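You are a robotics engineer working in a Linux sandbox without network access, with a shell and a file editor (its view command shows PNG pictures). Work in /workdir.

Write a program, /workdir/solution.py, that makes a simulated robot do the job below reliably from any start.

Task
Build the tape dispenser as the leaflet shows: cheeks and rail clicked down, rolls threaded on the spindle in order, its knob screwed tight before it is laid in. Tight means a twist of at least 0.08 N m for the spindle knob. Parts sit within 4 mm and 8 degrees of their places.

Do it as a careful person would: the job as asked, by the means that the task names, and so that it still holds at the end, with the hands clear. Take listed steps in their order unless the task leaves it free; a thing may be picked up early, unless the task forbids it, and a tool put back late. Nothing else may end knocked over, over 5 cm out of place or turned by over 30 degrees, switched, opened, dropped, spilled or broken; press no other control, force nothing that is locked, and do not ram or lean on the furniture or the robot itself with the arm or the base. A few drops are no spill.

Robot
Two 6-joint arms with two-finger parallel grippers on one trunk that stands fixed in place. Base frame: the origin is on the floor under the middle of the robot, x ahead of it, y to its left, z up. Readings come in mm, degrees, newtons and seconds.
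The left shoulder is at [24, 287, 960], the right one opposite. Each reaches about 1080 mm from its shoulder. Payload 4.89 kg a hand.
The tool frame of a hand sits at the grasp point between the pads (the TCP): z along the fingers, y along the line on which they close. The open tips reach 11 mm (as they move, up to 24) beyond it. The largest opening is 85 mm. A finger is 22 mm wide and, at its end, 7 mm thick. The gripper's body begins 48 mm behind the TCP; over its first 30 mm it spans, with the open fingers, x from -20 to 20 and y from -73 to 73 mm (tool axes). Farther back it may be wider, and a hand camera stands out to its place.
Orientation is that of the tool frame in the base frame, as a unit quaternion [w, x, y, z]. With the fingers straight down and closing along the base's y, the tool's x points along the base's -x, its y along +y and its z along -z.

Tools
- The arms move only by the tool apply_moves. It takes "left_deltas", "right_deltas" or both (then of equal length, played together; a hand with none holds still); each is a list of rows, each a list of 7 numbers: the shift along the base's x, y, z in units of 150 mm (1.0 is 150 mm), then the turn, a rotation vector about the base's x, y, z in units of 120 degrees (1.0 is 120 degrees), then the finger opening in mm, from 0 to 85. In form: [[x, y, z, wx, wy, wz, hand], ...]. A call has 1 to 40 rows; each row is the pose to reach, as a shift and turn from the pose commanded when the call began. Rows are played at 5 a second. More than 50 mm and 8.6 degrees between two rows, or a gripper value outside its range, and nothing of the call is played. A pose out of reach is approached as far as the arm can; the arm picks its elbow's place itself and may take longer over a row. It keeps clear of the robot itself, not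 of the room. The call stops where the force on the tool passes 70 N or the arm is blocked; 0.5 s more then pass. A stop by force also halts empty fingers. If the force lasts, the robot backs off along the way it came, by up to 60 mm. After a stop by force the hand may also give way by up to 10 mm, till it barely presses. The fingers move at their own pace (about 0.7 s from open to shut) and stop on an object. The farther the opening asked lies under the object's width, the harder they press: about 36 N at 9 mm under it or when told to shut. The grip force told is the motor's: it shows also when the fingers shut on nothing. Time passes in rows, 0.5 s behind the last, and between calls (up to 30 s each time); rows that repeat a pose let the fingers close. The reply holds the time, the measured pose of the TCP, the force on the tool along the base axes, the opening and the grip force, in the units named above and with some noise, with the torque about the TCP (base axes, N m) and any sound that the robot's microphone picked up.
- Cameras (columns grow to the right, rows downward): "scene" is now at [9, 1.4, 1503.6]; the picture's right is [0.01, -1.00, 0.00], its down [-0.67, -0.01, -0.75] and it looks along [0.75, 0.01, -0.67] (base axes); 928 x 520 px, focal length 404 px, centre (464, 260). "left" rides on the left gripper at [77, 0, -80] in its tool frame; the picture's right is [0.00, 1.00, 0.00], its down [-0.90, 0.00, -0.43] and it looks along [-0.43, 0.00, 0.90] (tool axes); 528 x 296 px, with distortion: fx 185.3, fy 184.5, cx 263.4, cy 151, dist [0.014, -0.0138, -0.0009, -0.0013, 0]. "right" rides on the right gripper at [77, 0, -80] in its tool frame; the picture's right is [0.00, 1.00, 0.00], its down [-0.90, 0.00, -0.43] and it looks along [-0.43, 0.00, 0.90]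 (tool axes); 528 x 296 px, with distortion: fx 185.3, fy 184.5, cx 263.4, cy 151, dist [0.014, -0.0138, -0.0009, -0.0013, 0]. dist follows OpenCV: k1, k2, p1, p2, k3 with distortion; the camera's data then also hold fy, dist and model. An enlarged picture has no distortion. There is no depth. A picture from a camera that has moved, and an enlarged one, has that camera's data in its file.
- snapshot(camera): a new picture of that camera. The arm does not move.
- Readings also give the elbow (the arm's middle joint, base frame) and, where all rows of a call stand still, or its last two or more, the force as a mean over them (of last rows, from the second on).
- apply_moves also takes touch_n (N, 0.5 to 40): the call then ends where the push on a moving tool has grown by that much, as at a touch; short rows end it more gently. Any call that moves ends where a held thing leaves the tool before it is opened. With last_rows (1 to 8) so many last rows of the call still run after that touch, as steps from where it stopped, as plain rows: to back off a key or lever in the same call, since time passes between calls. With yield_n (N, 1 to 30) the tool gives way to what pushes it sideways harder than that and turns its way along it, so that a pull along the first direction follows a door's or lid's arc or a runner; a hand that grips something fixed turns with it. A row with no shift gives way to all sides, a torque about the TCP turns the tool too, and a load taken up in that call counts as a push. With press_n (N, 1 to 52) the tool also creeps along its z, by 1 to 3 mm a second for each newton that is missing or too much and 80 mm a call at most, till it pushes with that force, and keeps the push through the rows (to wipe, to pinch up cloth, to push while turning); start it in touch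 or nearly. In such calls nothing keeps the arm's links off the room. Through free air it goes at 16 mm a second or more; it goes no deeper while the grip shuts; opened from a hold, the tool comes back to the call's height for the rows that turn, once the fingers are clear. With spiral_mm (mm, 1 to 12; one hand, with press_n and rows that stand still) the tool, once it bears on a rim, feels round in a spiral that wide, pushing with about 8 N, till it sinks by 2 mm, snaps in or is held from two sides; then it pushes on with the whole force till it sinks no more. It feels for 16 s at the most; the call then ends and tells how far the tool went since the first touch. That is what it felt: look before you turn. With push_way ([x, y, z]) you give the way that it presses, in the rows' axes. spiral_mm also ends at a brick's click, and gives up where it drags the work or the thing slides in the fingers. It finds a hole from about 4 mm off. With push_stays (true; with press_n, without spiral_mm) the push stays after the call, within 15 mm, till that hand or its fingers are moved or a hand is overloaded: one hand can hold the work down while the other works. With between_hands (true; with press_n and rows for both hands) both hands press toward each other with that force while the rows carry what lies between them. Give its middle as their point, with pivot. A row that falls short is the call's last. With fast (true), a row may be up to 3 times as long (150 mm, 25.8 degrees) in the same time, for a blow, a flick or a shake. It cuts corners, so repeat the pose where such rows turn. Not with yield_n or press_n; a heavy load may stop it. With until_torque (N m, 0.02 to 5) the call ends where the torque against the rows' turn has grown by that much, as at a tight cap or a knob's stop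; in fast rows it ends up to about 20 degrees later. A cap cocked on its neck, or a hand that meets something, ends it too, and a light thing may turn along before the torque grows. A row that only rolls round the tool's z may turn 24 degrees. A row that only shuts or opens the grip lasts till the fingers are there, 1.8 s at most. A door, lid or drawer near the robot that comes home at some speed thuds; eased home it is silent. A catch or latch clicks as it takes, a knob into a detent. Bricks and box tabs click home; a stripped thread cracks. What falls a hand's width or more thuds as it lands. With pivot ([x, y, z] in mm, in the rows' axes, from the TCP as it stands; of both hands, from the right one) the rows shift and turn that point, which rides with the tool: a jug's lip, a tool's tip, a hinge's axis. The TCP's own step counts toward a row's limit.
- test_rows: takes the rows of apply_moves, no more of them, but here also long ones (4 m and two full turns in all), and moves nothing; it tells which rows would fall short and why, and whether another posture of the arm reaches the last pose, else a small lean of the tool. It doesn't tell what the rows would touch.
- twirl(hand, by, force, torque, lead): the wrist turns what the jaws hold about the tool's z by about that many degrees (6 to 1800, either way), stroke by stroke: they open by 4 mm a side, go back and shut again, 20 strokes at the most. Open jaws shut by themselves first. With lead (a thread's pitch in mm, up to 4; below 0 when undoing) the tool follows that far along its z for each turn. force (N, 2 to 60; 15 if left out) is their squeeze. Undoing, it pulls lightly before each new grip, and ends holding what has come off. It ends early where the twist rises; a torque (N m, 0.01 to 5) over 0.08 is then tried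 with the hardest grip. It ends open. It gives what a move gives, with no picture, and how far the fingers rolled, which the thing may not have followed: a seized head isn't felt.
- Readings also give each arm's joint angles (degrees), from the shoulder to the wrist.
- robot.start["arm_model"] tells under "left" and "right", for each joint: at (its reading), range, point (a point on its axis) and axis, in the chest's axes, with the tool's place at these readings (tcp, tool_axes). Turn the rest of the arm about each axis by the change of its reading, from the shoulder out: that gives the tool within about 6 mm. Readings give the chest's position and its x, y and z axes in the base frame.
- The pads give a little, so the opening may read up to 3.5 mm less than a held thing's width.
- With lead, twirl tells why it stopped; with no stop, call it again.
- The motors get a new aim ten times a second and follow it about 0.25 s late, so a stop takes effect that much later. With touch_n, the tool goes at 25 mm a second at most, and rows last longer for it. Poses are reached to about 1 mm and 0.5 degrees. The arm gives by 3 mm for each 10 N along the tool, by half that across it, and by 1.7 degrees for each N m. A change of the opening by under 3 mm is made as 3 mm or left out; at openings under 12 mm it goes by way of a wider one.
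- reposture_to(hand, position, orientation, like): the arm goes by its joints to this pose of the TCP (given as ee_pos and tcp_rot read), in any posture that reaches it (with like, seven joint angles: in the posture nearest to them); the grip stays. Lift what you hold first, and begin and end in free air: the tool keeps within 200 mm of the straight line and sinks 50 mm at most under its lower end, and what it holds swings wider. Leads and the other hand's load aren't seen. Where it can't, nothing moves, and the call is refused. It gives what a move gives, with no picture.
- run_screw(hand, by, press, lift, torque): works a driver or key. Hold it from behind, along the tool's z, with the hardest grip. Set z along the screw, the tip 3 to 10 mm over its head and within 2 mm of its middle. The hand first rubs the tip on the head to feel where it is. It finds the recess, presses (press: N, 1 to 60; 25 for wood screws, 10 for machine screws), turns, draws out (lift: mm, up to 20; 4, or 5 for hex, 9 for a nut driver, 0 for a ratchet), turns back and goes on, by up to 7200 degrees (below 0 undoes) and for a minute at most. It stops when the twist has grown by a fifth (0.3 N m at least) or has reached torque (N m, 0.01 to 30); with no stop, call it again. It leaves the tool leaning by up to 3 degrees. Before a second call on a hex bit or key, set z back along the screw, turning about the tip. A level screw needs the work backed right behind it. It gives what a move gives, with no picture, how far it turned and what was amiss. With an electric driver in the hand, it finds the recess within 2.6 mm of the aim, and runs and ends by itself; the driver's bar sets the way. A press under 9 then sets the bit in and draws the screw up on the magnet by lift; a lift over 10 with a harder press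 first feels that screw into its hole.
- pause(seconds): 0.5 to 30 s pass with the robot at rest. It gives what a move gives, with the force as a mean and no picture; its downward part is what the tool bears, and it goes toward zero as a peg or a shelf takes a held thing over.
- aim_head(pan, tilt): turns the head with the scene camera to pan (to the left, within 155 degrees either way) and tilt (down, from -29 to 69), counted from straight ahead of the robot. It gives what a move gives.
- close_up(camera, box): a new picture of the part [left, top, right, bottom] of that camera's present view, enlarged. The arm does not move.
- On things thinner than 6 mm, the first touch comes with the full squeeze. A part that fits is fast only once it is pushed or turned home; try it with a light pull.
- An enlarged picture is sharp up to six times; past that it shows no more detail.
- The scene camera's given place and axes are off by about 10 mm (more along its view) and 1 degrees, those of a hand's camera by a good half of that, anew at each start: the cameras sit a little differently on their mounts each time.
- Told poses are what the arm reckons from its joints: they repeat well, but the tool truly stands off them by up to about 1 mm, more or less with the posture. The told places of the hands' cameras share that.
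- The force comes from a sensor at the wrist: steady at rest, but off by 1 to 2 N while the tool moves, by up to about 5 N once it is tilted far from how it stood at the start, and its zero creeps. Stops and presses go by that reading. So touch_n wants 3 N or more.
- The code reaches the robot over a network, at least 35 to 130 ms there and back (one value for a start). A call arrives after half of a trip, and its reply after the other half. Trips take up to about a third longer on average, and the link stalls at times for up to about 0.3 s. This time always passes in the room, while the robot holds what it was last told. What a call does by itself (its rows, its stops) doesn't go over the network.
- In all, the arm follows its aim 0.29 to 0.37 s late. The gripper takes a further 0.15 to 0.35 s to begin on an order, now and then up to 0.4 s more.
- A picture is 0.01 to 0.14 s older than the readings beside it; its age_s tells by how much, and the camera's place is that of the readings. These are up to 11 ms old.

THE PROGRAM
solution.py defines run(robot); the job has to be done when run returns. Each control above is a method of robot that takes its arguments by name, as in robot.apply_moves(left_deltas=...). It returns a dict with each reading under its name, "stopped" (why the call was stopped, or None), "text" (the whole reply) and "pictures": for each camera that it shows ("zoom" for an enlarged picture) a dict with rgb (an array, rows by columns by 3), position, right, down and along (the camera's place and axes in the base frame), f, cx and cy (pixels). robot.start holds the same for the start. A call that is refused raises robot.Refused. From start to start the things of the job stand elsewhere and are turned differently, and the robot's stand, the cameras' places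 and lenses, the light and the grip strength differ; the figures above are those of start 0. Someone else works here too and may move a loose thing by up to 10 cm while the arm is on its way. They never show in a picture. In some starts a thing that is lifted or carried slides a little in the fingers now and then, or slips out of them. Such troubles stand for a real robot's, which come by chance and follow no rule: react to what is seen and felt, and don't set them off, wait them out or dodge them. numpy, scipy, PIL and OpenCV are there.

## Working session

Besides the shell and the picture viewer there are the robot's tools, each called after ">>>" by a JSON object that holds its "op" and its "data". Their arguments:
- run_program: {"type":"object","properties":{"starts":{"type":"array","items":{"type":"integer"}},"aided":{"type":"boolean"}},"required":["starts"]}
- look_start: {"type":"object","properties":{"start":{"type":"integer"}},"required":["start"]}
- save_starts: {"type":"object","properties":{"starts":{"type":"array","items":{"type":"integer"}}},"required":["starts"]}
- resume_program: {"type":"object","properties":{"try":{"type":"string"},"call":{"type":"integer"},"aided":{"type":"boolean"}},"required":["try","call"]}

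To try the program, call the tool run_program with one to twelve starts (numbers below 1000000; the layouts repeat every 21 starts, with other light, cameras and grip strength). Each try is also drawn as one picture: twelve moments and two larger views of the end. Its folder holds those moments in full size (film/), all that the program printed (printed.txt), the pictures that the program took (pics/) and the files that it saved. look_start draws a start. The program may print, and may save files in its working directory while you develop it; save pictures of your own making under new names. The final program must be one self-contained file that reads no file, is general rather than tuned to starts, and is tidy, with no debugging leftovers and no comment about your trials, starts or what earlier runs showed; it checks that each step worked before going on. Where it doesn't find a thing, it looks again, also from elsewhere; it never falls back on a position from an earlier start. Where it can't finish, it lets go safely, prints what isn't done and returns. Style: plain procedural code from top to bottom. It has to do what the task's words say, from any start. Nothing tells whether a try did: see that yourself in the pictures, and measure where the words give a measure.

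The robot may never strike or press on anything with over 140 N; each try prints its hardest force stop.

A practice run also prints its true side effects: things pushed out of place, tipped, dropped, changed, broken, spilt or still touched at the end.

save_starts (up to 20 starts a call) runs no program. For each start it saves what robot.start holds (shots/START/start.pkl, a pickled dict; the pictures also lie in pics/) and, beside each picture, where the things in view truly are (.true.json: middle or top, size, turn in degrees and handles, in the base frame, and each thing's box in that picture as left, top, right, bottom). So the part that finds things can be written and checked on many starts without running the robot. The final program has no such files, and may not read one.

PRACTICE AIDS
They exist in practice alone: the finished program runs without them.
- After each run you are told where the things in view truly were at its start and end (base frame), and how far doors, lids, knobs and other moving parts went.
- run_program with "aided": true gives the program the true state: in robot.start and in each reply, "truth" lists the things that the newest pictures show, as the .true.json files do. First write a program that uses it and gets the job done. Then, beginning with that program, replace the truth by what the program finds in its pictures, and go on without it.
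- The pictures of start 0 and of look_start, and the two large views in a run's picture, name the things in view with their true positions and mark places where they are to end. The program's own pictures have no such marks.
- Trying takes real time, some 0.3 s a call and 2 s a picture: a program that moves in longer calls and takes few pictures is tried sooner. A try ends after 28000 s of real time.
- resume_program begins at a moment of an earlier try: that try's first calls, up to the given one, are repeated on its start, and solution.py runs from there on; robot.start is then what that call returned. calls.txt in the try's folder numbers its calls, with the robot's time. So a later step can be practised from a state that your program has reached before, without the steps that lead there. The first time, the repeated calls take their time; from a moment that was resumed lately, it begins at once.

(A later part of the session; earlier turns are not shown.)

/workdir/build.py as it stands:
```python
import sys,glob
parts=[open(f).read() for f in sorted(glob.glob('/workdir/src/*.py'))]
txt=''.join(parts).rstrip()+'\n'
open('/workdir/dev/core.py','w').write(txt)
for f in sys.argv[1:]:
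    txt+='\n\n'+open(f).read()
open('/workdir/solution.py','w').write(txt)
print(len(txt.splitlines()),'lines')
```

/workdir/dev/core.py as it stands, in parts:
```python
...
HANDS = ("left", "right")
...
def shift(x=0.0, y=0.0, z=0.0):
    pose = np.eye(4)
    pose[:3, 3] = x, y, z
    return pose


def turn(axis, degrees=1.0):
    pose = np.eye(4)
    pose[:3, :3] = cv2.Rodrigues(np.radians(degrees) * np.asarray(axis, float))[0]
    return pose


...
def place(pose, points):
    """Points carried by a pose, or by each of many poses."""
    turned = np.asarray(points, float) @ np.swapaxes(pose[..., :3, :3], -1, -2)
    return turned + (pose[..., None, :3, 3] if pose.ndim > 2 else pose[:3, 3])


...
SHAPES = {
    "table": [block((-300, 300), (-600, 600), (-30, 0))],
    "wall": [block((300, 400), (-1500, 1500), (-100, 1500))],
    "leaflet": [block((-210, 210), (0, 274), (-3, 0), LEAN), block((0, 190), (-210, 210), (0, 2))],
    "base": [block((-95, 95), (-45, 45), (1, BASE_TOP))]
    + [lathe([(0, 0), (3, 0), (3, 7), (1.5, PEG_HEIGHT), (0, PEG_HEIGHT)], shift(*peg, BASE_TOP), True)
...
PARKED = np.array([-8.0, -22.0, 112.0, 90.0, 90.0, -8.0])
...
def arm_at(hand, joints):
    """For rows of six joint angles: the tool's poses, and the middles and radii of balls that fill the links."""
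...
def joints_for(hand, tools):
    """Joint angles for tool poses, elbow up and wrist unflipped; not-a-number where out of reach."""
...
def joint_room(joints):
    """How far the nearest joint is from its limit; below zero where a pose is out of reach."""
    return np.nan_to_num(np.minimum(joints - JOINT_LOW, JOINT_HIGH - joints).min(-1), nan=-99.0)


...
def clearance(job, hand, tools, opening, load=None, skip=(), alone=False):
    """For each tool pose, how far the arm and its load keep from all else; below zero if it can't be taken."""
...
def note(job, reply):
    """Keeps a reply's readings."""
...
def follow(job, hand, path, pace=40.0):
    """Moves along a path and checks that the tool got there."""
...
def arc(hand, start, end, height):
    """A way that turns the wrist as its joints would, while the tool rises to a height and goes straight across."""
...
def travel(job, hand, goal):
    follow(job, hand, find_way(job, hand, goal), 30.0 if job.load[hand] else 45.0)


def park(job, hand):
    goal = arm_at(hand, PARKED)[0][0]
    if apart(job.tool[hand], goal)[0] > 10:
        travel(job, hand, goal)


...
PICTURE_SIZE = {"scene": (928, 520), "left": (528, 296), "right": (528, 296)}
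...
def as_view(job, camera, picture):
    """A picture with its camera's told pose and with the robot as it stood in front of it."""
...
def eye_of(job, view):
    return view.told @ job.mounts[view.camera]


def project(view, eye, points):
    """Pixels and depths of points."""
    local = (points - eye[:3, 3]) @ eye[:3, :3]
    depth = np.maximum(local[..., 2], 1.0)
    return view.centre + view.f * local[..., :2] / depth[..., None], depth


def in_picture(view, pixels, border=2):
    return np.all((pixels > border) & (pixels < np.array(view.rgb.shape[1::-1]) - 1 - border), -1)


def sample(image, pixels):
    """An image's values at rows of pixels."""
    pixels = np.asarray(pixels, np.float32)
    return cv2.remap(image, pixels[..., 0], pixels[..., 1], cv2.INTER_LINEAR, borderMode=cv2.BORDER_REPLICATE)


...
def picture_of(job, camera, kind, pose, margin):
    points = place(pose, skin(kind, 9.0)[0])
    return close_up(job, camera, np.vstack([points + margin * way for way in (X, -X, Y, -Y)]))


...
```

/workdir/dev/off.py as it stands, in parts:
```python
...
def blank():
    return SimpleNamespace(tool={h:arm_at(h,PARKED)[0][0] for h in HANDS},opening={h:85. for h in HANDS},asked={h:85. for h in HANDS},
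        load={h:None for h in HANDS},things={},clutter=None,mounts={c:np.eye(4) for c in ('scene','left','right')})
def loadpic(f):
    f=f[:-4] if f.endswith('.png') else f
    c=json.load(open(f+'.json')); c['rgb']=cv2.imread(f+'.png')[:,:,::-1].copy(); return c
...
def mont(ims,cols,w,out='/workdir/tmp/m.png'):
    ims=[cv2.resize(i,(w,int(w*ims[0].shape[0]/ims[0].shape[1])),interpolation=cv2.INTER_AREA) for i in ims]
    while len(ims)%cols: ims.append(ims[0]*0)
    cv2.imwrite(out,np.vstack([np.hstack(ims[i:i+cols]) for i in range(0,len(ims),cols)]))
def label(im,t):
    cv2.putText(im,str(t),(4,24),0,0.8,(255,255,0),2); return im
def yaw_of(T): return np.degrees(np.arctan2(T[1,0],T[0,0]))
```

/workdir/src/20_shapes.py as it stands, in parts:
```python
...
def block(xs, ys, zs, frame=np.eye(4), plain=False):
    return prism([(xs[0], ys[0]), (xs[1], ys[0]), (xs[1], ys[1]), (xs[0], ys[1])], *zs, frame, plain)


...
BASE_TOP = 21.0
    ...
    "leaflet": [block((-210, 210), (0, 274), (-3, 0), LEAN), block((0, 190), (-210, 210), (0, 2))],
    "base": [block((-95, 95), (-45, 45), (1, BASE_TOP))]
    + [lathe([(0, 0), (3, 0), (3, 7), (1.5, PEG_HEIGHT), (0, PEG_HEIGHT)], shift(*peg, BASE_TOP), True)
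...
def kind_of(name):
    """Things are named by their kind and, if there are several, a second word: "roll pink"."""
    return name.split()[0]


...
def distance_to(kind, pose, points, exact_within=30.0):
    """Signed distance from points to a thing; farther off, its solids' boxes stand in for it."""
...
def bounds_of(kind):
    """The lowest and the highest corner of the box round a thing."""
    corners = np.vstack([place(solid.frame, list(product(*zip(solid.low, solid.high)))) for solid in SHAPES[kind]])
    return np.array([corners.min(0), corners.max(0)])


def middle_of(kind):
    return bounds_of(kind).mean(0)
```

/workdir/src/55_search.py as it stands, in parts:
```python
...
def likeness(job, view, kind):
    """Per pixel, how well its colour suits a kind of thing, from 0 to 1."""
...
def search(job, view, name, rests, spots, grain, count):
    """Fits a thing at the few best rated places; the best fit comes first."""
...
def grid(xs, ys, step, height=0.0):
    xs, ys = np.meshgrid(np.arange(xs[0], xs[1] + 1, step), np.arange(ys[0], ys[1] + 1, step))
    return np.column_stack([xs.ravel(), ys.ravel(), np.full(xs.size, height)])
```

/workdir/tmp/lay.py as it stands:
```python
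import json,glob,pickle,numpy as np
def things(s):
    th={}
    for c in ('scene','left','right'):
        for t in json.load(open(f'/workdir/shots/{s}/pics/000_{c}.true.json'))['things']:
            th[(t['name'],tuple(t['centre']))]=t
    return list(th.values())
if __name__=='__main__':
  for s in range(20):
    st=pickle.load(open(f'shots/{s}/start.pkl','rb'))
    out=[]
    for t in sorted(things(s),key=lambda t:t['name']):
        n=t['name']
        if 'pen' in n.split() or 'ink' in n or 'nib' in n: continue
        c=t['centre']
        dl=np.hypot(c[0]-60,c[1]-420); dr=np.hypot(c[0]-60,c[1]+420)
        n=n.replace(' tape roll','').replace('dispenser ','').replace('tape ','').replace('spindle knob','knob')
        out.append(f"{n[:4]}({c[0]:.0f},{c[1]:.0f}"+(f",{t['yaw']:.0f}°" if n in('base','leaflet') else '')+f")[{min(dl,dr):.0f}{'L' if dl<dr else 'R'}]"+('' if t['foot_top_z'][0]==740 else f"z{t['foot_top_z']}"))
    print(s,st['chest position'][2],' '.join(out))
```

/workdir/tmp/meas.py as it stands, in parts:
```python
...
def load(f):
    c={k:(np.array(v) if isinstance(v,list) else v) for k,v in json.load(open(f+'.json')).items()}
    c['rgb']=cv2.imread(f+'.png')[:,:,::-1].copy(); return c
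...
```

View /workdir/tmp/m.png

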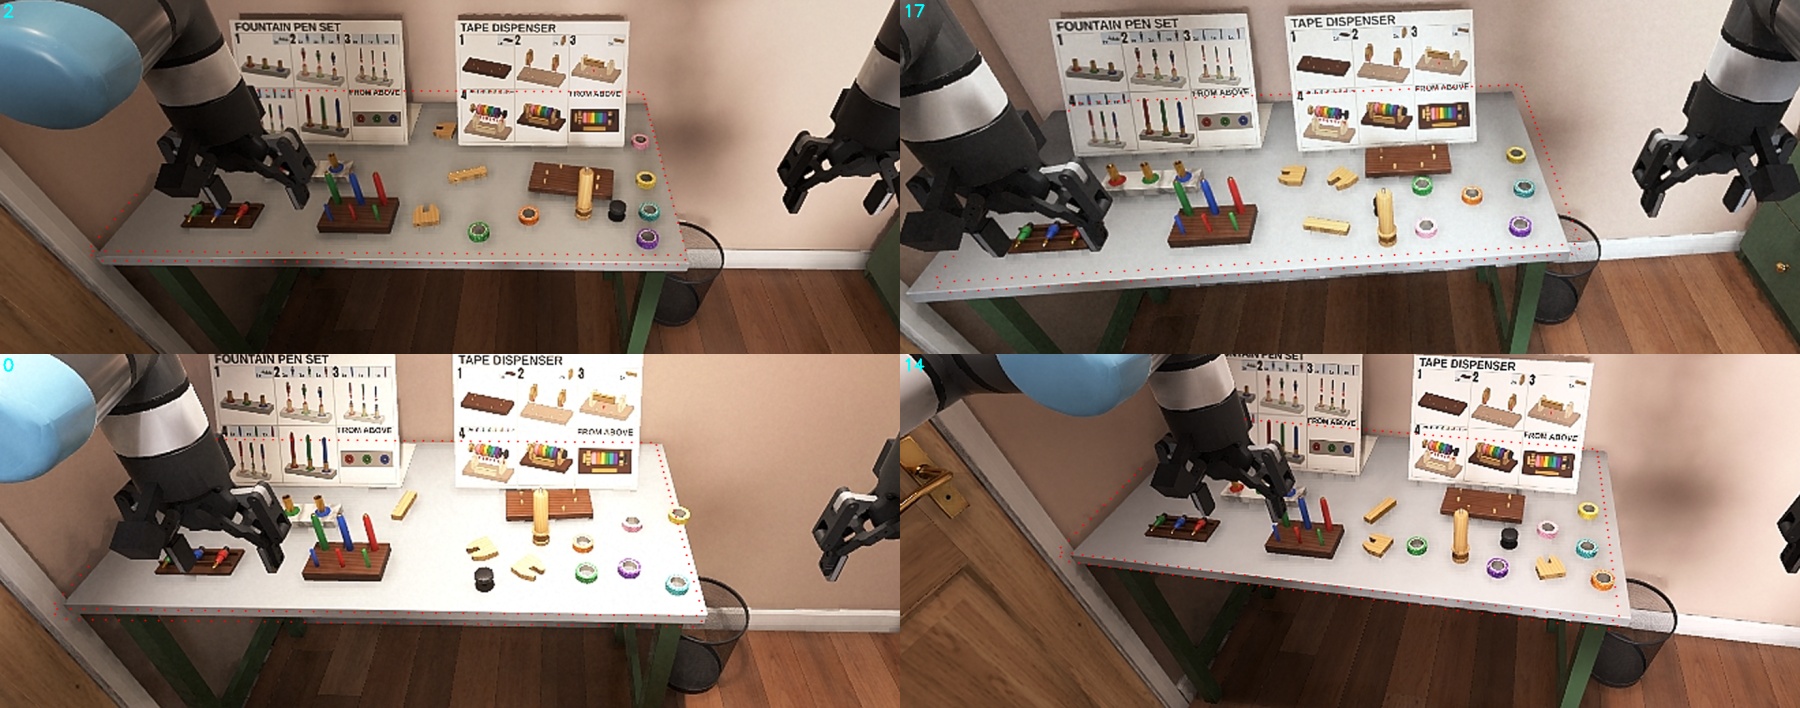

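```bash
cd /workdir; cat >> src/55_search.py <<'EOF'
def resting_poses(kind, toppled):
    """The ways a thing can lie on a level surface with its middle over the origin: as it is handed out, or others."""
    lying, standing, upended = turn(X, 90), np.eye(4), turn(X, 180)
    ways = {"base": ([(standing, 360)], []),
            "cheek": ([(lying, 360)], [(standing, 180), (upended, 180), (turn(Y, 90), 360)]),
            "rail": ([(lying, 180)], [(standing, 180), (turn(Y, 90), 180)]),
            "roll": ([(standing, 1)], [(lying, 180)]),
            "spindle": ([(standing, 1)], [(lying, 360)]),
            "knob": ([(standing, 1)], [(upended, 1), (lying, 360)])}[kind][toppled]
    step = int(np.clip(800 / np.ptp(bounds_of(kind), axis=0).max(), 5, 15))
    rests = []
    for way, span in ways:
        corners = place(way, bounds_of(kind))
        settled = shift(*-corners.mean(0)[:2], -corners[:, 2].min()) @ way
        rests += [turn(Z, yaw) @ settled for yaw in range(0, span, step)]
    return rests


def likely_spots(job, view, name, spots, rise):
    """The spots that are in the picture, not taken by another thing, and where a thing's colour shows."""
    eye = eye_of(job, view)
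    pixels, depths = project(view, eye, spots + rise * Z)
    window = int(24 * view.f / np.median(depths)) | 1
    amount = sample(cv2.blur(likeness(job, view, kind_of(name)), (window, window)), pixels[:, None])[:, 0]
    spots = spots[in_picture(view, pixels) & (amount > 0.2)]
    for other, pose in job.things.items():
        if other != name and kind_of(other) not in ("table", "wall"):
            spots = spots[distance_to(kind_of(other), pose, spots + 8 * Z) > 5]
    return spots


EOF
python - <<'EOF'
p='/workdir/src/20_shapes.py'; s=open(p).read()
s=s.replace('block((-95, 95), (-45, 45), (1, BASE_TOP))','block((-95, 95), (-45, 45), (0, BASE_TOP))')
open(p,'w').write(s)
EOF
python build.py; cd dev; cat >> off.py <<'EOF'
import lay
def true_things(s,th=None):
    th=th or pickle.load(open(f'/workdir/survey/{s}/truth.pkl','rb')); out={}; n=0
    for t in th:
        nm=t['name']; c=t['centre']; z=t['foot_top_z'][0]
        if nm=='dispenser base': out['base']=shift(c[0],c[1],z)@turn(Z,t['yaw'])
        elif nm=='tape spindle': out['spindle']=shift(c[0],c[1],z)
        elif nm=='spindle knob': out['knob']=shift(c[0],c[1],z)
        elif nm.endswith('tape roll'): out['roll '+nm.split()[0]]=shift(c[0],c[1],z)
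        elif nm=='tape rail': out['rail']=shift(*c)@turn(Z,t['yaw'])@turn(X,90)@shift(0,0,-12)
        elif nm=='dispenser cheek': n+=1; out[f'cheek {n}']=shift(*c)@turn(Z,t['yaw'])@turn(X,90)@shift(0,0,-26)
    return out
def true_table(s):
    red=[x for x in lay.things(s) if x['name']=='red pen barrel'][0]['centre']
    return shift(red[0],red[1],740)@turn(Z,-45 if s in(3,6,13,18,19) else 0)@shift(170,-40,0)
def mid(name,T): return place(T,middle_of(kind_of(name)))
EOF
cat > t_parts.py <<'EOF'
from off import *
res={}
for s in map(int,sys.argv[1:]):
    job=blank(); job.things['table']=true_table(s); tr=true_things(s); t=time.time()
    views=[as_view(job,'scene',loadpic(f)) for f in sorted(glob.glob(f'/workdir/survey/{s}/pics/*_zoom.png'))[:9]]
    line=[];ims=[]
    for name,T in tr.items():
        kind=kind_of(name); c=mid(name,T)
        v=min(views,key=lambda v:np.abs((project(v,v.told,c)[0]-[464,260])/[464,260]).max())
        spots=grid((c[0]-48,c[0]+48),(c[1]-48,c[1]+48),4,740)
        spots=likely_spots(job,v,name,spots,middle_of(kind)[2] if kind in('spindle','knob') else 12)
        f=search(job,v,name,resting_poses(kind,False),spots,4,3)
        if not f: line.append(f'{name}:none'); continue
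        job.things[name]=f[0].pose; res[s,name]=(f[0].pose,views.index(v))
        d=mid(name,f[0].pose)-c
        line.append('%s(%.0f,%.0f)%.2f/%.2f'%(name.replace('roll ','')[:3],d[0],d[1],f[0].support,f[0].merit)+('y%.0f'%((yaw_of(f[0].pose)-yaw_of(T)+180)%360-180) if kind=='base' else ''))
    print(s,' '.join(line),'%.0fs'%(time.time()-t),flush=True)
    pickle.dump({k[1]:x for k,x in res.items() if k[0]==s},open(f'/workdir/tmp/parts{s}.pkl','wb'))
EOF
export OMP_NUM_THREADS=1 OPENBLAS_NUM_THREADS=1; (python t_parts.py 0 1 2 3 4 5 6 7 8 9 > /tmp/a.txt 2>&1 &  python t_parts.py 10 11 12 13 14 15 16 17 18 19 > /tmp/b.txt 2>&1; wait); cat /tmp/a.txt /tmp/b.txt
```

```text
830 lines
Traceback (most recent call last):
  File "/workdir/dev/t_parts.py", line 14, in <module>
    job.things[name]=f[0].pose; res[s,name]=(f[0].pose,views.index(v))
                                                       ~~~~~~~~~~~^^^
ValueError: The truth value of an array with more than one element is ambiguous. Use a.any() or a.all()
Traceback (most recent call last):
  File "/workdir/dev/t_parts.py", line 14, in <module>
    job.things[name]=f[0].pose; res[s,name]=(f[0].pose,views.index(v))
                                                       ~~~~~~~~~~~^^^
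ValueError: The truth value of an array with more than one element is ambiguous. Use a.any() or a.all()
```

```bash
cd /workdir/dev; sed -i 's/views.index(v)/[id(x) for x in views].index(id(v))/' t_parts.py; cat > par.sh <<'EOF'
#!/bin/bash
# par.sh script [args-before] : runs starts 0..19 on two cores
export OMP_NUM_THREADS=1 OPENBLAS_NUM_THREADS=1
python "$@" 0 1 2 3 4 5 6 7 8 9 > /tmp/a.txt 2>&1 &
python "$@" 10 11 12 13 14 15 16 17 18 19 > /tmp/b.txt 2>&1; wait; cat /tmp/a.txt /tmp/b.txt
EOF
chmod +x par.sh; ./par.sh t_parts.py
```

```text
0 bas(18,-13)0.45/0.32y-1 spi(17,-11)0.50/0.43 pin(16,-13)0.38/0.16 ora(15,-11)0.54/0.45 yel(16,-15)0.46/0.24 gre(15,-10)0.62/0.51 tea(14,-11)0.53/0.40 pur(15,-11)0.64/0.52 che(16,-11)0.53/0.47 che(16,-10)0.52/0.42 rai(19,-12)0.68/0.61 kno(15,-10)0.47/0.32 6s
1 bas(21,9)0.42/0.33y2 spi(13,11)0.42/0.31 pin(41,9)0.42/0.18 ora(18,10)0.55/0.45 yel(-46,-34)0.50/0.39 gre(26,6)0.61/0.49 tea(29,7)0.51/0.38 pur(28,4)0.59/0.46 che(17,14)0.49/0.42 che(23,15)0.50/0.43 rai(15,12)0.56/0.44 kno(19,12)0.49/0.37 5s
2 bas(-18,-5)0.25/0.15y-1 spi(-14,-6)0.46/0.38 pin(-21,-6)0.25/0.13 ora(-13,-9)0.46/0.38 yel(-17,-5)0.27/0.20 gre(-11,-10)0.45/0.35 tea(-14,-4)0.35/0.25 pur(-12,-4)0.43/0.35 che(-22,-15)0.50/0.42 che(-12,-13)0.54/0.45 rai(-17,-13)0.52/0.42 kno(-17,-5)0.37/0.22 5s
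3 bas(22,3)0.34/0.26y-2 spi(27,5)0.49/0.37 pin(23,5)0.34/0.14 ora(18,8)0.47/0.38 yel(16,6)0.34/0.25 gre(20,7)0.58/0.44 tea(17,7)0.35/0.23 pur(19,6)0.60/0.48 che(30,6)0.52/0.48 che(32,6)0.56/0.51 rai(30,5)0.53/0.50 kno(33,3)0.46/0.36 5s
4 bas(-14,5)0.34/0.21y0 spi(-11,4)0.44/0.38 pin(-21,7)0.26/0.09 ora(-15,6)0.43/0.34 yel(-20,6)0.38/0.28 gre(-17,6)0.55/0.38 tea(-19,8)0.45/0.26 pur(-16,6)0.53/0.37 che(-12,5)0.63/0.50 che(-13,6)0.45/0.35 rai(-12,5)0.57/0.40 kno(-13,4)0.36/0.25 5s
5 bas(-8,4)0.39/0.28y180 spi(-4,-1)0.48/0.40 pin(-6,6)0.29/0.12 ora(-11,7)0.38/0.26 yel(-15,8)0.37/0.20 gre(-5,1)0.50/0.36 tea(-9,8)0.42/0.24 pur(-11,5)0.49/0.33 che(-7,5)0.54/0.38 che(-8,-2)0.55/0.43 rai(-6,4)0.48/0.39 kno(-8,4)0.40/0.24 5s
6 bas(-13,7)0.34/0.23y0 spi(-14,9)0.44/0.36 pin(-19,4)0.26/0.08 ora(-11,8)0.49/0.32 yel(47,50)0.57/0.46 gre(-11,8)0.55/0.36 tea(-12,7)0.44/0.24 pur(-12,8)0.57/0.46 che(-17,9)0.68/0.57 che(-12,8)0.46/0.27 rai(-13,8)0.60/0.52 kno(-13,9)0.47/0.31 5s
7 bas(-4,10)0.44/0.31y-0 spi(-5,8)0.46/0.33 pin(-5,8)0.23/0.12 ora(-5,9)0.50/0.40 yel(-6,10)0.35/0.16 gre(-7,5)0.25/0.11 tea(-5,9)0.42/0.33 pur(-5,8)0.59/0.49 che(-5,7)0.66/0.60 che(-5,9)0.64/0.59 rai(-4,10)0.52/0.48 kno(-4,10)0.42/0.31 5s
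8 bas(-0,-6)0.49/0.34y-1 spi(-1,-5)0.52/0.45 pin(-4,-5)0.31/0.14 ora(-2,-5)0.52/0.45 yel(-1,-5)0.40/0.29 gre(-1,-5)0.61/0.48 tea(-1,-5)0.55/0.38 pur(-3,-6)0.61/0.44 che(-1,-6)0.55/0.48 che(-0,-7)0.61/0.57 rai(-0,-8)0.49/0.44 kno(-1,-5)0.46/0.28 5s
9 bas(53,2)0.38/0.30y0 spi(48,2)0.45/0.38 pin(45,0)0.35/0.16 ora(48,1)0.56/0.45 yel(-25,-18)0.61/0.46 gre(50,0)0.61/0.46 tea(42,2)0.52/0.37 pur(44,0)0.63/0.49 che(46,5)0.55/0.49 che(45,2)0.53/0.49 rai(49,5)0.64/0.57 kno(44,2)0.45/0.29 5s
10 bas(3,15)0.45/0.35y-0 spi(-2,11)0.39/0.30 pin(-3,9)0.36/0.21 ora(0,13)0.60/0.49 yel(-0,12)0.37/0.26 gre(-1,11)0.64/0.52 tea(2,13)0.51/0.40 pur(-0,13)0.64/0.52 che(0,15)0.51/0.44 che(8,20)0.51/0.44 rai(2,16)0.67/0.62 kno(-2,11)0.47/0.34 5s
11 bas(-15,-7)0.32/0.21y1 spi(-11,-6)0.43/0.38 pin(-13,-8)0.19/0.06 ora(-16,-4)0.45/0.33 yel(-16,-2)0.35/0.23 gre(-12,-5)0.46/0.33 tea(-12,-3)0.41/0.29 pur(-7,-4)0.44/0.32 che(-16,-15)0.43/0.33 che(-20,-16)0.47/0.37 rai(-9,-12)0.40/0.30 kno(-17,-12)0.36/0.22 5s
12 bas(2,19)0.43/0.29y1 spi(1,16)0.53/0.48 pin(5,18)0.34/0.17 ora(-1,16)0.59/0.50 yel(8,23)0.46/0.31 gre(5,15)0.64/0.53 tea(-0,14)0.51/0.39 pur(4,20)0.64/0.54 che(3,17)0.57/0.52 che(-5,13)0.60/0.51 rai(-3,20)0.45/0.39 kno(-4,16)0.45/0.33 5s
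13 bas(-20,-36)0.32/0.22y180 spi(-14,-29)0.38/0.29 pin(-14,-28)0.30/0.10 ora(-51,31)0.27/0.09 yel(-53,41)0.36/0.17 gre(-11,-27)0.47/0.22 tea(-13,-28)0.43/0.22 pur(-23,-35)0.41/0.30 che(-14,-29)0.47/0.29 che(-17,-34)0.43/0.31 rai(-21,-34)0.41/0.30 kno(-14,-27)0.42/0.21 5s
14 bas(16,-22)0.42/0.29y0 spi(15,-20)0.40/0.35 pin(19,-22)0.26/0.13 ora(19,-24)0.59/0.46 yel(21,-25)0.36/0.27 gre(13,-20)0.62/0.53 tea(20,-24)0.53/0.43 pur(15,-21)0.66/0.55 che(17,-22)0.59/0.53 che(12,-20)0.59/0.52 rai(11,-21)0.44/0.39 kno(16,-21)0.46/0.35 4s
15 bas(14,7)0.45/0.33y-1 spi(13,8)0.46/0.38 pin(15,7)0.34/0.11 ora(13,7)0.56/0.44 yel(14,7)0.34/0.17 gre(13,7)0.67/0.50 tea(14,8)0.48/0.30 pur(15,7)0.64/0.46 che(14,8)0.52/0.45 che(12,8)0.52/0.48 rai(14,7)0.51/0.42 kno(13,7)0.42/0.27 5s
16 bas(-12,11)0.30/0.17y-0 spi(-10,9)0.50/0.43 pin(-11,13)0.27/0.10 ora(-9,12)0.43/0.35 yel(-14,15)0.28/0.21 gre(-11,11)0.50/0.35 tea(-9,10)0.39/0.26 pur(-14,13)0.50/0.37 che(-13,8)0.46/0.36 che(-12,8)0.49/0.38 rai(-11,7)0.45/0.36 kno(-15,16)0.36/0.22 4s
17 bas(-7,26)0.48/0.36y0 spi(-9,24)0.50/0.46 pin(-9,24)0.33/0.14 ora(-8,24)0.59/0.50 yel(-7,26)0.43/0.34 gre(-8,25)0.60/0.46 tea(-8,25)0.49/0.41 pur(-8,23)0.62/0.53 che(-8,27)0.64/0.58 che(-8,27)0.61/0.56 rai(-9,25)0.70/0.61 knob:none 6s
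18 bas(16,12)0.37/0.28y-0 spi(16,12)0.47/0.38 pin(15,9)0.26/0.05 ora(18,13)0.53/0.45 yel(16,12)0.35/0.24 gre(16,13)0.58/0.29 tea(15,11)0.44/0.23 pur(16,11)0.52/0.30 che(15,12)0.51/0.37 che(15,11)0.47/0.27 rai(19,13)0.47/0.39 kno(17,14)0.37/0.29 4s
19 bas(4,-2)0.44/0.32y-180 spi(4,-4)0.42/0.36 pin(-5,-6)0.20/0.09 ora(-0,-5)0.46/0.34 yel(4,-8)0.37/0.24 gre(1,-4)0.56/0.43 tea(1,-1)0.46/0.34 pur(5,-6)0.62/0.46 che(1,-2)0.51/0.45 che(0,2)0.52/0.43 rai(2,-1)0.72/0.63 kno(1,-3)0.51/0.34 6s
```

```bash
cd /workdir; cat > src/60_look.py <<'EOF'
# ---------------------------------------------------------------- finding things

DOWN = turn(Y, 180)


def begin(robot):
    job = SimpleNamespace(robot=robot, tool={}, opening={}, things={}, clutter=None, load=dict.fromkeys(HANDS),
                          mounts={camera: np.eye(4) for camera in PICTURE_SIZE}, lenses=robot.start["pictures"])
    note(job, robot.start)
    job.asked = dict.fromkeys(HANDS, 85.0)
    job.head = as_view(job, "scene", job.lenses["scene"]).told
    return job


EOF
cat > exp/aid.py <<'EOF'
import pickle, time


def truth_things(reply):
    th = reply['truth']; th = th['things'] if isinstance(th, dict) else th
    out = {}; n = 0
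    for t in th:
        nm = t['name']; c = t['centre']; z = t['foot_top_z'][0]
        if nm == 'dispenser base': out['base'] = shift(c[0], c[1], z) @ turn(Z, t['yaw'])
        elif nm == 'tape spindle': out['spindle'] = shift(c[0], c[1], z)
        elif nm == 'spindle knob': out['knob'] = shift(c[0], c[1], z)
        elif nm.endswith('tape roll'): out['roll ' + nm.split()[0]] = shift(c[0], c[1], z)
        elif nm == 'tape rail': out['rail'] = shift(*c) @ turn(Z, t['yaw']) @ turn(X, 90) @ shift(0, 0, -12)
        elif nm == 'dispenser cheek':
            n += 1; out[f'cheek {n}'] = shift(*c) @ turn(Z, t['yaw']) @ turn(X, 90) @ shift(0, 0, -26)
        elif nm == 'red pen barrel': out['red'] = np.array(c)
    return out


def aided_begin(robot):
    job = begin(robot)
    for h in HANDS:
        follow(job, h, arc(h, job.tool[h], arm_at(h, PARKED)[0][0], None), 45)
    r = robot.snapshot(camera='scene')
    job.things = truth_things(r); red = job.things.pop('red')
    F = shift(red[0], red[1], 740) @ turn(Z, -45 if robot.start['head pan, tilt'][1] > 48 else 0)
    job.things['table'] = job.things['wall'] = F @ shift(170, -40, 0)
    job.things['leaflet 1'] = F @ shift(220, -325, 0)
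    job.things['leaflet 2'] = F @ shift(220, 230, 0)
    SHAPES['kit'] = [block((-80, 30), (-40, 400), (0, 115))]
    job.things['kit'] = F
    job.scene = r['pictures']['scene']
    return job
EOF
cat > exp/e1.py <<'EOF'
def run(robot):
    job = aided_begin(robot)
    log = []
    def shots(h, names, plans, dist):
        for name in names:
            kind = kind_of(name); c = place(job.things[name], middle_of(kind))
            for yaw, pitch in plans:
                T = shift(*c) @ turn(Z, yaw) @ turn(Y, pitch) @ DOWN @ shift(-15, 0, -dist)
                while clearance(job, h, T, 85)[0] < 15 and T[2, 3] < 1000 and joint_room(joints_for(h, T))[0] > 0:
                    T = T @ shift(0, 0, -15)
                if clearance(job, h, T, 85)[0] < 15:
                    print('skip', name, yaw, pitch); continue
                try:
                    travel(job, h, T)
                except Setback as e:
                    print(name, yaw, pitch, e); continue
                v = picture_of(job, h, kind, job.things[name], 14)
                v.rgb = v.rgb.astype(np.uint8)
                log.append((name, v))
    t = time.time()
    shots('right', ['base'], [(0, 0), (-70, -20), (70, -20), (-40, -50), (140, 20)], 110)
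    shots('right', ['roll yellow', 'roll pink', 'roll purple'], [(0, 0), (-60, -45), (180, 25)], 70)
    shots('right', ['knob', 'spindle'], [(0, -10), (-60, -60), (40, -65)], 80)
    park(job, 'right')
    shots('left', ['base'], [(0, 0), (-70, -20), (60, -20), (-140, 20)], 110)
    shots('left', ['cheek 1', 'cheek 2', 'rail'], [(0, 0), (-80, -45), (10, -55), (100, -35), (170, 20)], 70)
    shots('left', ['leaflet 1'], [(-100, -50), (-60, -50)], 300)
    park(job, 'left')
    for name in ['base', 'leaflet 1', 'leaflet 2']:
        v = picture_of(job, 'scene', kind_of(name), job.things[name], 60); v.rgb = v.rgb.astype(np.uint8); log.append((name, v))
    print(len(log), time.time() - t)
    pickle.dump((job.things, log), open('log.pkl', 'wb'))
EOF
python build.py exp/aid.py exp/e1.py
```

```text
913 lines
```

>>> {"op": "run_program", "data": {"starts": [19], "aided": true}}

```text
start 19: the program crashed; ended at 6 s after 3 calls; force stops 0; side effects: none; picture: runs/011_start19/film.png
truly, at the start (base frame, mm): dispenser base middle [767.0, 10.0, 755.0], turned 36.0 degrees; tape spindle middle [628.0, -70.0, 809.0], turned 3.0 degrees; pink tape roll middle [524.0, -115.0, 747.0], turned -48.0 degrees; orange tape roll middle [404.0, -76.0, 747.0], turned -125.0 degrees; yellow tape roll middle [567.0, -225.0, 747.0], turned -136.0 degrees; green tape roll middle [482.0, -19.0, 747.0], turned -139.0 degrees; teal tape roll middle [597.0, 116.0, 747.0], turned -45.0 degrees; purple tape roll middle [622.0, -167.0, 747.0], turned -95.0 degrees; dispenser cheek middle [590.0, 14.0, 747.0], turned -172.0 degrees; dispenser cheek middle [669.0, 193.0, 747.0], turned 142.0 degrees; tape rail middle [678.0, 88.0, 747.0], turned 66.0 degrees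; spindle knob middle [560.0, -30.0, 756.0], turned 54.0 degrees; red pen barrel middle [852.0, 279.0, 805.0], turned 135.0 degrees; green ink cartridge middle [817.0, 315.0, 775.0], turned 135.0 degrees; blue pen barrel middle [887.0, 315.0, 805.0], turned 135.0 degrees; red ink cartridge middle [852.0, 350.0, 775.0], turned 135.0 degrees
truly, at the end (base frame, mm): dispenser base middle [767.0, 10.0, 755.0], turned 36.0 degrees; tape spindle middle [628.0, -70.0, 809.0], turned 3.0 degrees; pink tape roll middle [524.0, -115.0, 747.0], turned -48.0 degrees; orange tape roll middle [404.0, -76.0, 747.0], turned -125.0 degrees; yellow tape roll middle [567.0, -225.0, 747.0], turned -136.0 degrees; green tape roll middle [482.0, -19.0, 747.0], turned -139.0 degrees; teal tape roll middle [597.0, 116.0, 747.0], turned -45.0 degrees; purple tape roll middle [622.0, -167.0, 747.0], turned -95.0 degrees; dispenser cheek middle [590.0, 14.0, 747.0], turned -172.0 degrees; dispenser cheek middle [669.0, 193.0, 747.0], turned 142.0 degrees; tape rail middle [678.0, 88.0, 747.0], turned 66.0 degrees; spindle knob middle [560.0, -30.0, 756.0], turned 54.0 degrees
Traceback (most recent call last):
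  File "solution.py", line 883, in run
    job = aided_begin(robot)
  File "solution.py", line 871, in aided_begin
    job.things = truth_things(r); red = job.things.pop('red')
                                        ~~~~~~~~~~~~~~^^^^^^^
KeyError: 'red'
```

```bash
cd /workdir; python - <<'EOF'
p='exp/aid.py'; s=open(p).read()
s=s.replace("job.things = truth_things(r); red = job.things.pop('red')","job.things = truth_things(r); job.things.pop('red', 0); red = truth_things(robot.start)['red']")
open(p,'w').write(s)
EOF
python build.py exp/aid.py exp/e1.py
```

```text
913 lines
```

>>> {"op": "run_program", "data": {"starts": [19], "aided": true}}

```text
start 19: the program ran to its end; ended at 141 s after 58 calls; force stops 0; side effects: none; picture: runs/012_start19/film.png
truly, at the start (base frame, mm): dispenser base middle [767.0, 10.0, 755.0], turned 36.0 degrees; tape spindle middle [628.0, -70.0, 809.0], turned 3.0 degrees; pink tape roll middle [524.0, -115.0, 747.0], turned -48.0 degrees; orange tape roll middle [404.0, -76.0, 747.0], turned -125.0 degrees; yellow tape roll middle [567.0, -225.0, 747.0], turned -136.0 degrees; green tape roll middle [482.0, -19.0, 747.0], turned -139.0 degrees; teal tape roll middle [597.0, 116.0, 747.0], turned -45.0 degrees; purple tape roll middle [622.0, -167.0, 747.0], turned -95.0 degrees; dispenser cheek middle [590.0, 14.0, 747.0], turned -172.0 degrees; dispenser cheek middle [669.0, 193.0, 747.0], turned 142.0 degrees; tape rail middle [678.0, 88.0, 747.0], turned 66.0 degrees; spindle knob middle [560.0, -30.0, 756.0], turned 54.0 degrees; red pen barrel middle [852.0, 279.0, 805.0], turned 135.0 degrees; green ink cartridge middle [817.0, 315.0, 775.0], turned 135.0 degrees; blue pen barrel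 middle [887.0, 315.0, 805.0], turned 135.0 degrees; red ink cartridge middle [852.0, 350.0, 775.0], turned 135.0 degrees
truly, at the end (base frame, mm): dispenser base middle [767.0, 10.0, 755.0], turned 36.0 degrees; tape spindle middle [628.0, -70.0, 809.0], turned 3.0 degrees; pink tape roll middle [524.0, -115.0, 747.0], turned -48.0 degrees; orange tape roll middle [404.0, -76.0, 747.0], turned -125.0 degrees; yellow tape roll middle [567.0, -225.0, 747.0], turned -136.0 degrees; green tape roll middle [482.0, -19.0, 747.0], turned -139.0 degrees; teal tape roll middle [597.0, 116.0, 747.0], turned -45.0 degrees; purple tape roll middle [622.0, -167.0, 747.0], turned -95.0 degrees; dispenser cheek middle [576.0, 49.0, 747.0], turned -166.0 degrees; dispenser cheek middle [669.0, 193.0, 747.0], turned 142.0 degrees; tape rail middle [678.0, 88.0, 747.0], turned 66.0 degrees; spindle knob middle [560.0, -30.0, 756.0], turned 54.0 degrees
skip base -70 -20
skip base -40 -50
skip base 140 20
skip roll yellow -60 -45
skip roll yellow 180 25
skip roll pink -60 -45
skip roll purple -60 -45
skip knob -60 -60
skip spindle -60 -60
skip base -140 20
skip cheek 1 10 -55
skip cheek 1 100 -35
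skip cheek 2 170 20
skip rail 10 -55
skip rail 170 20
skip leaflet 1 -100 -50
28 42.53512978553772
```

```bash
cd /workdir/dev; cat > t1.py <<'EOF'
from off import *
things,log=pickle.load(open('/workdir/runs/012_start19/log.pkl','rb'))
ims=[]
for i,(n,v) in enumerate(log):
    ims.append(label(cv2.resize(v.rgb[:,:,::-1].copy(),(528,296)),f'{i} {n}'))
mont(ims,5,380)
EOF
python t1.py
```

```text
(no output)
```

View /workdir/tmp/m.png

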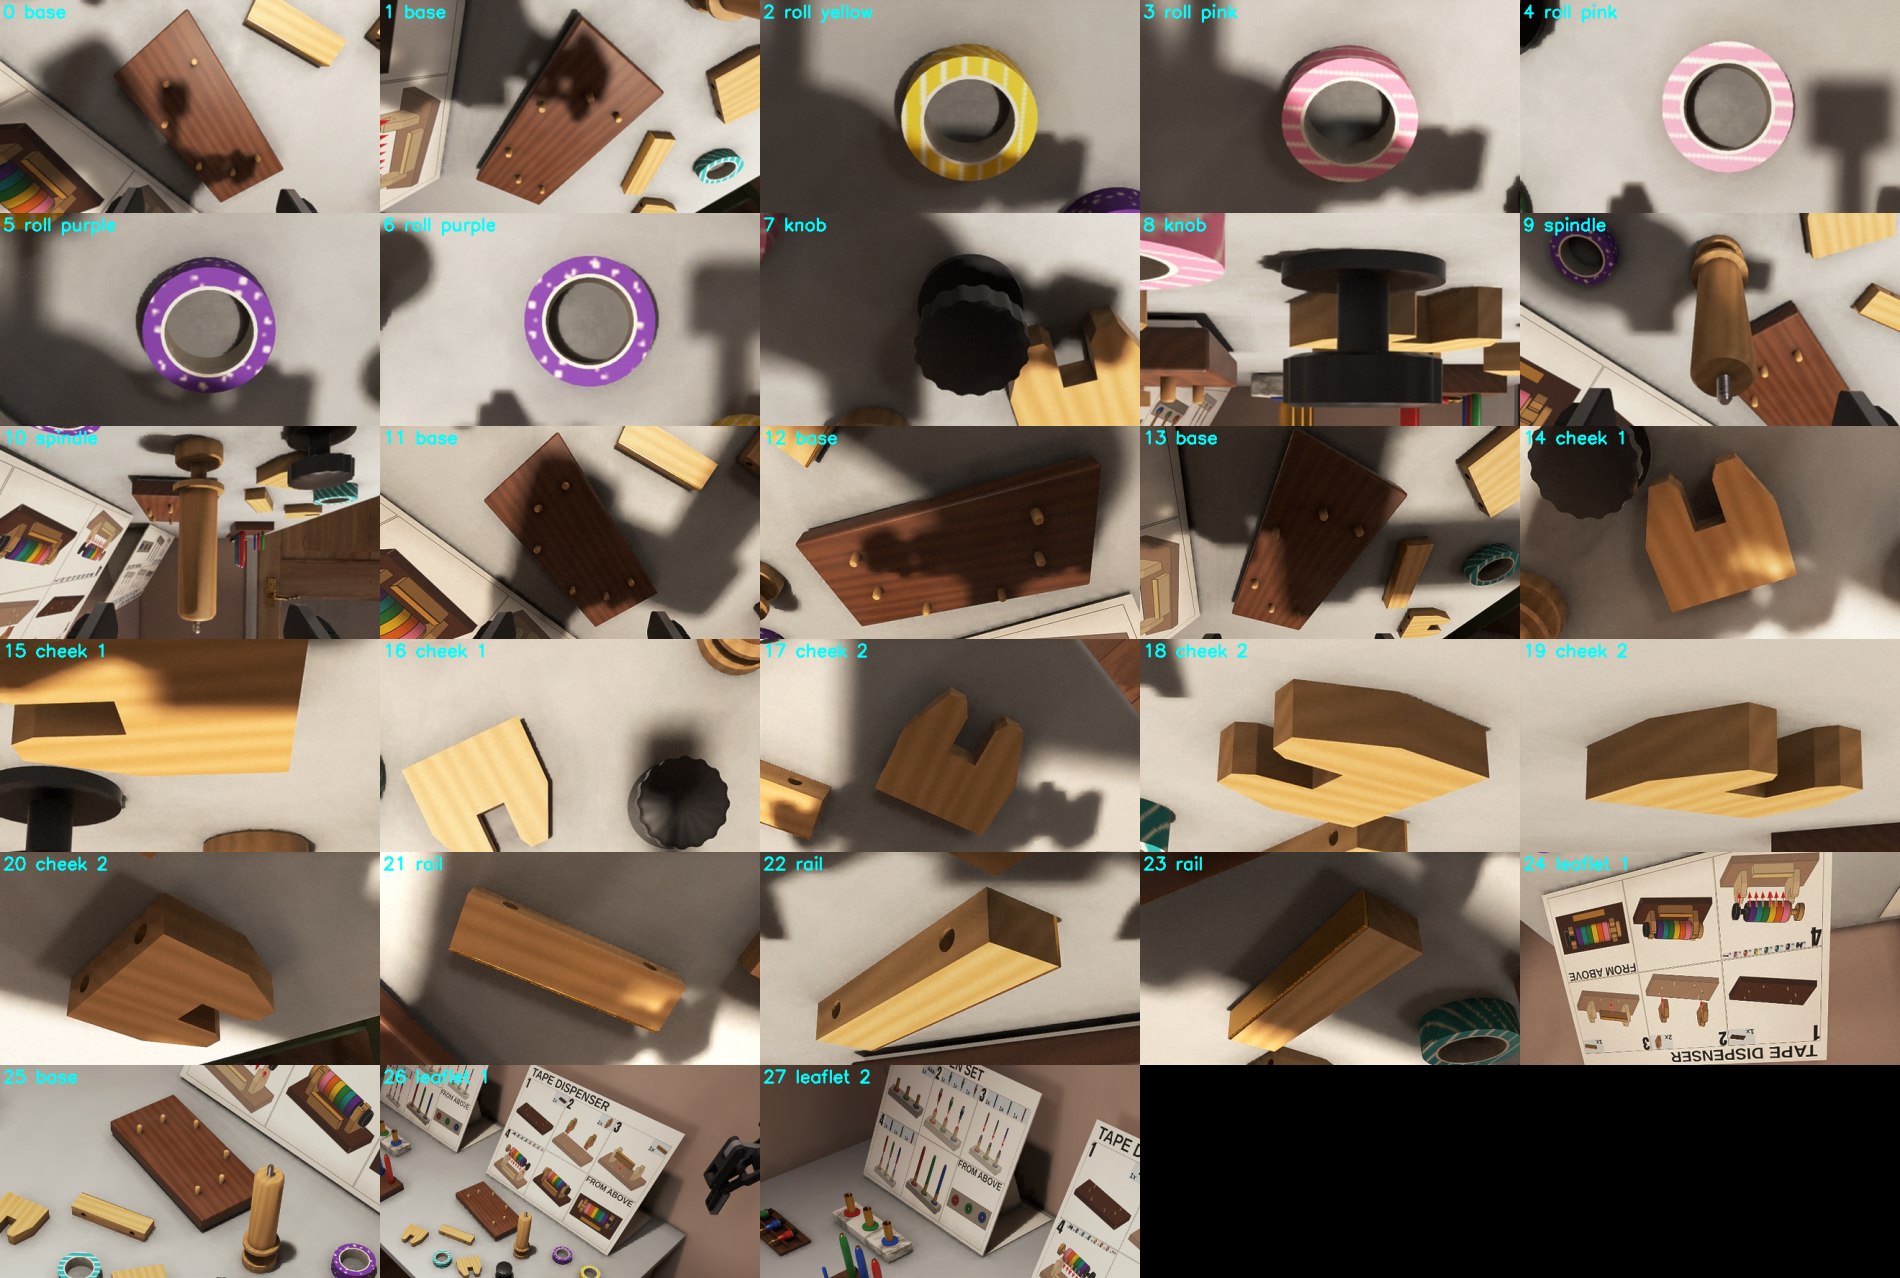

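```bash
cd /workdir/dev; cat > t1.py <<'EOF'
from off import *
things,log=pickle.load(open('/workdir/runs/012_start19/log.pkl','rb'))
ims=[cv2.resize(log[i][1].rgb[:,:,::-1].copy(),None,fx=2,fy=2,interpolation=cv2.INTER_CUBIC) for i in (21,22,23,24)]
ims[3]=ims[3][::-1,::-1].copy()
mont(ims,2,950)
EOF
python t1.py; ls /workdir/runs/005_start0/pics /workdir/runs/004_start0/pics /workdir/runs/003_start0/pics /workdir/runs/002_start0/pics | tr '\n' ' ' | sed 's/[0-9a-z_]*\.json//g'
```

```text
/workdir/runs/002_start0/pics:  000_left.png  000_right.png  000_scene.png  001_zoom.png  002_zoom.png  003_zoom.png  004_zoom.png  005_zoom.png  006_zoom.png  007_zoom.png  /workdir/runs/003_start0/pics:  000_left.png  000_right.png  000_scene.png  002_left.png  003_zoom.png  007_zoom.png  008_zoom.png  010_zoom.png  013_scene.png  /workdir/runs/004_start0/pics:  000_left.png  000_right.png  000_scene.png  004_zoom.png  006_zoom.png  009_zoom.png  011_zoom.png  013_zoom.png  014_zoom.png  015_zoom.png  016_zoom.png  017_zoom.png  018_zoom.png  021_zoom.png  023_zoom.png  025_zoom.png  026_zoom.png  027_zoom.png  /workdir/runs/005_start0/pics:  000_left.png  000_right.png  000_scene.png  002_scene.png  003_zoom.png  004_zoom.png  005_zoom.png  006_zoom.png  007_zoom.png  008_zoom.png  010_left.png  012_left.png  014_left.png  016_left.png  019_left.png  021_left.png  023_left.png  025_left.png 
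```

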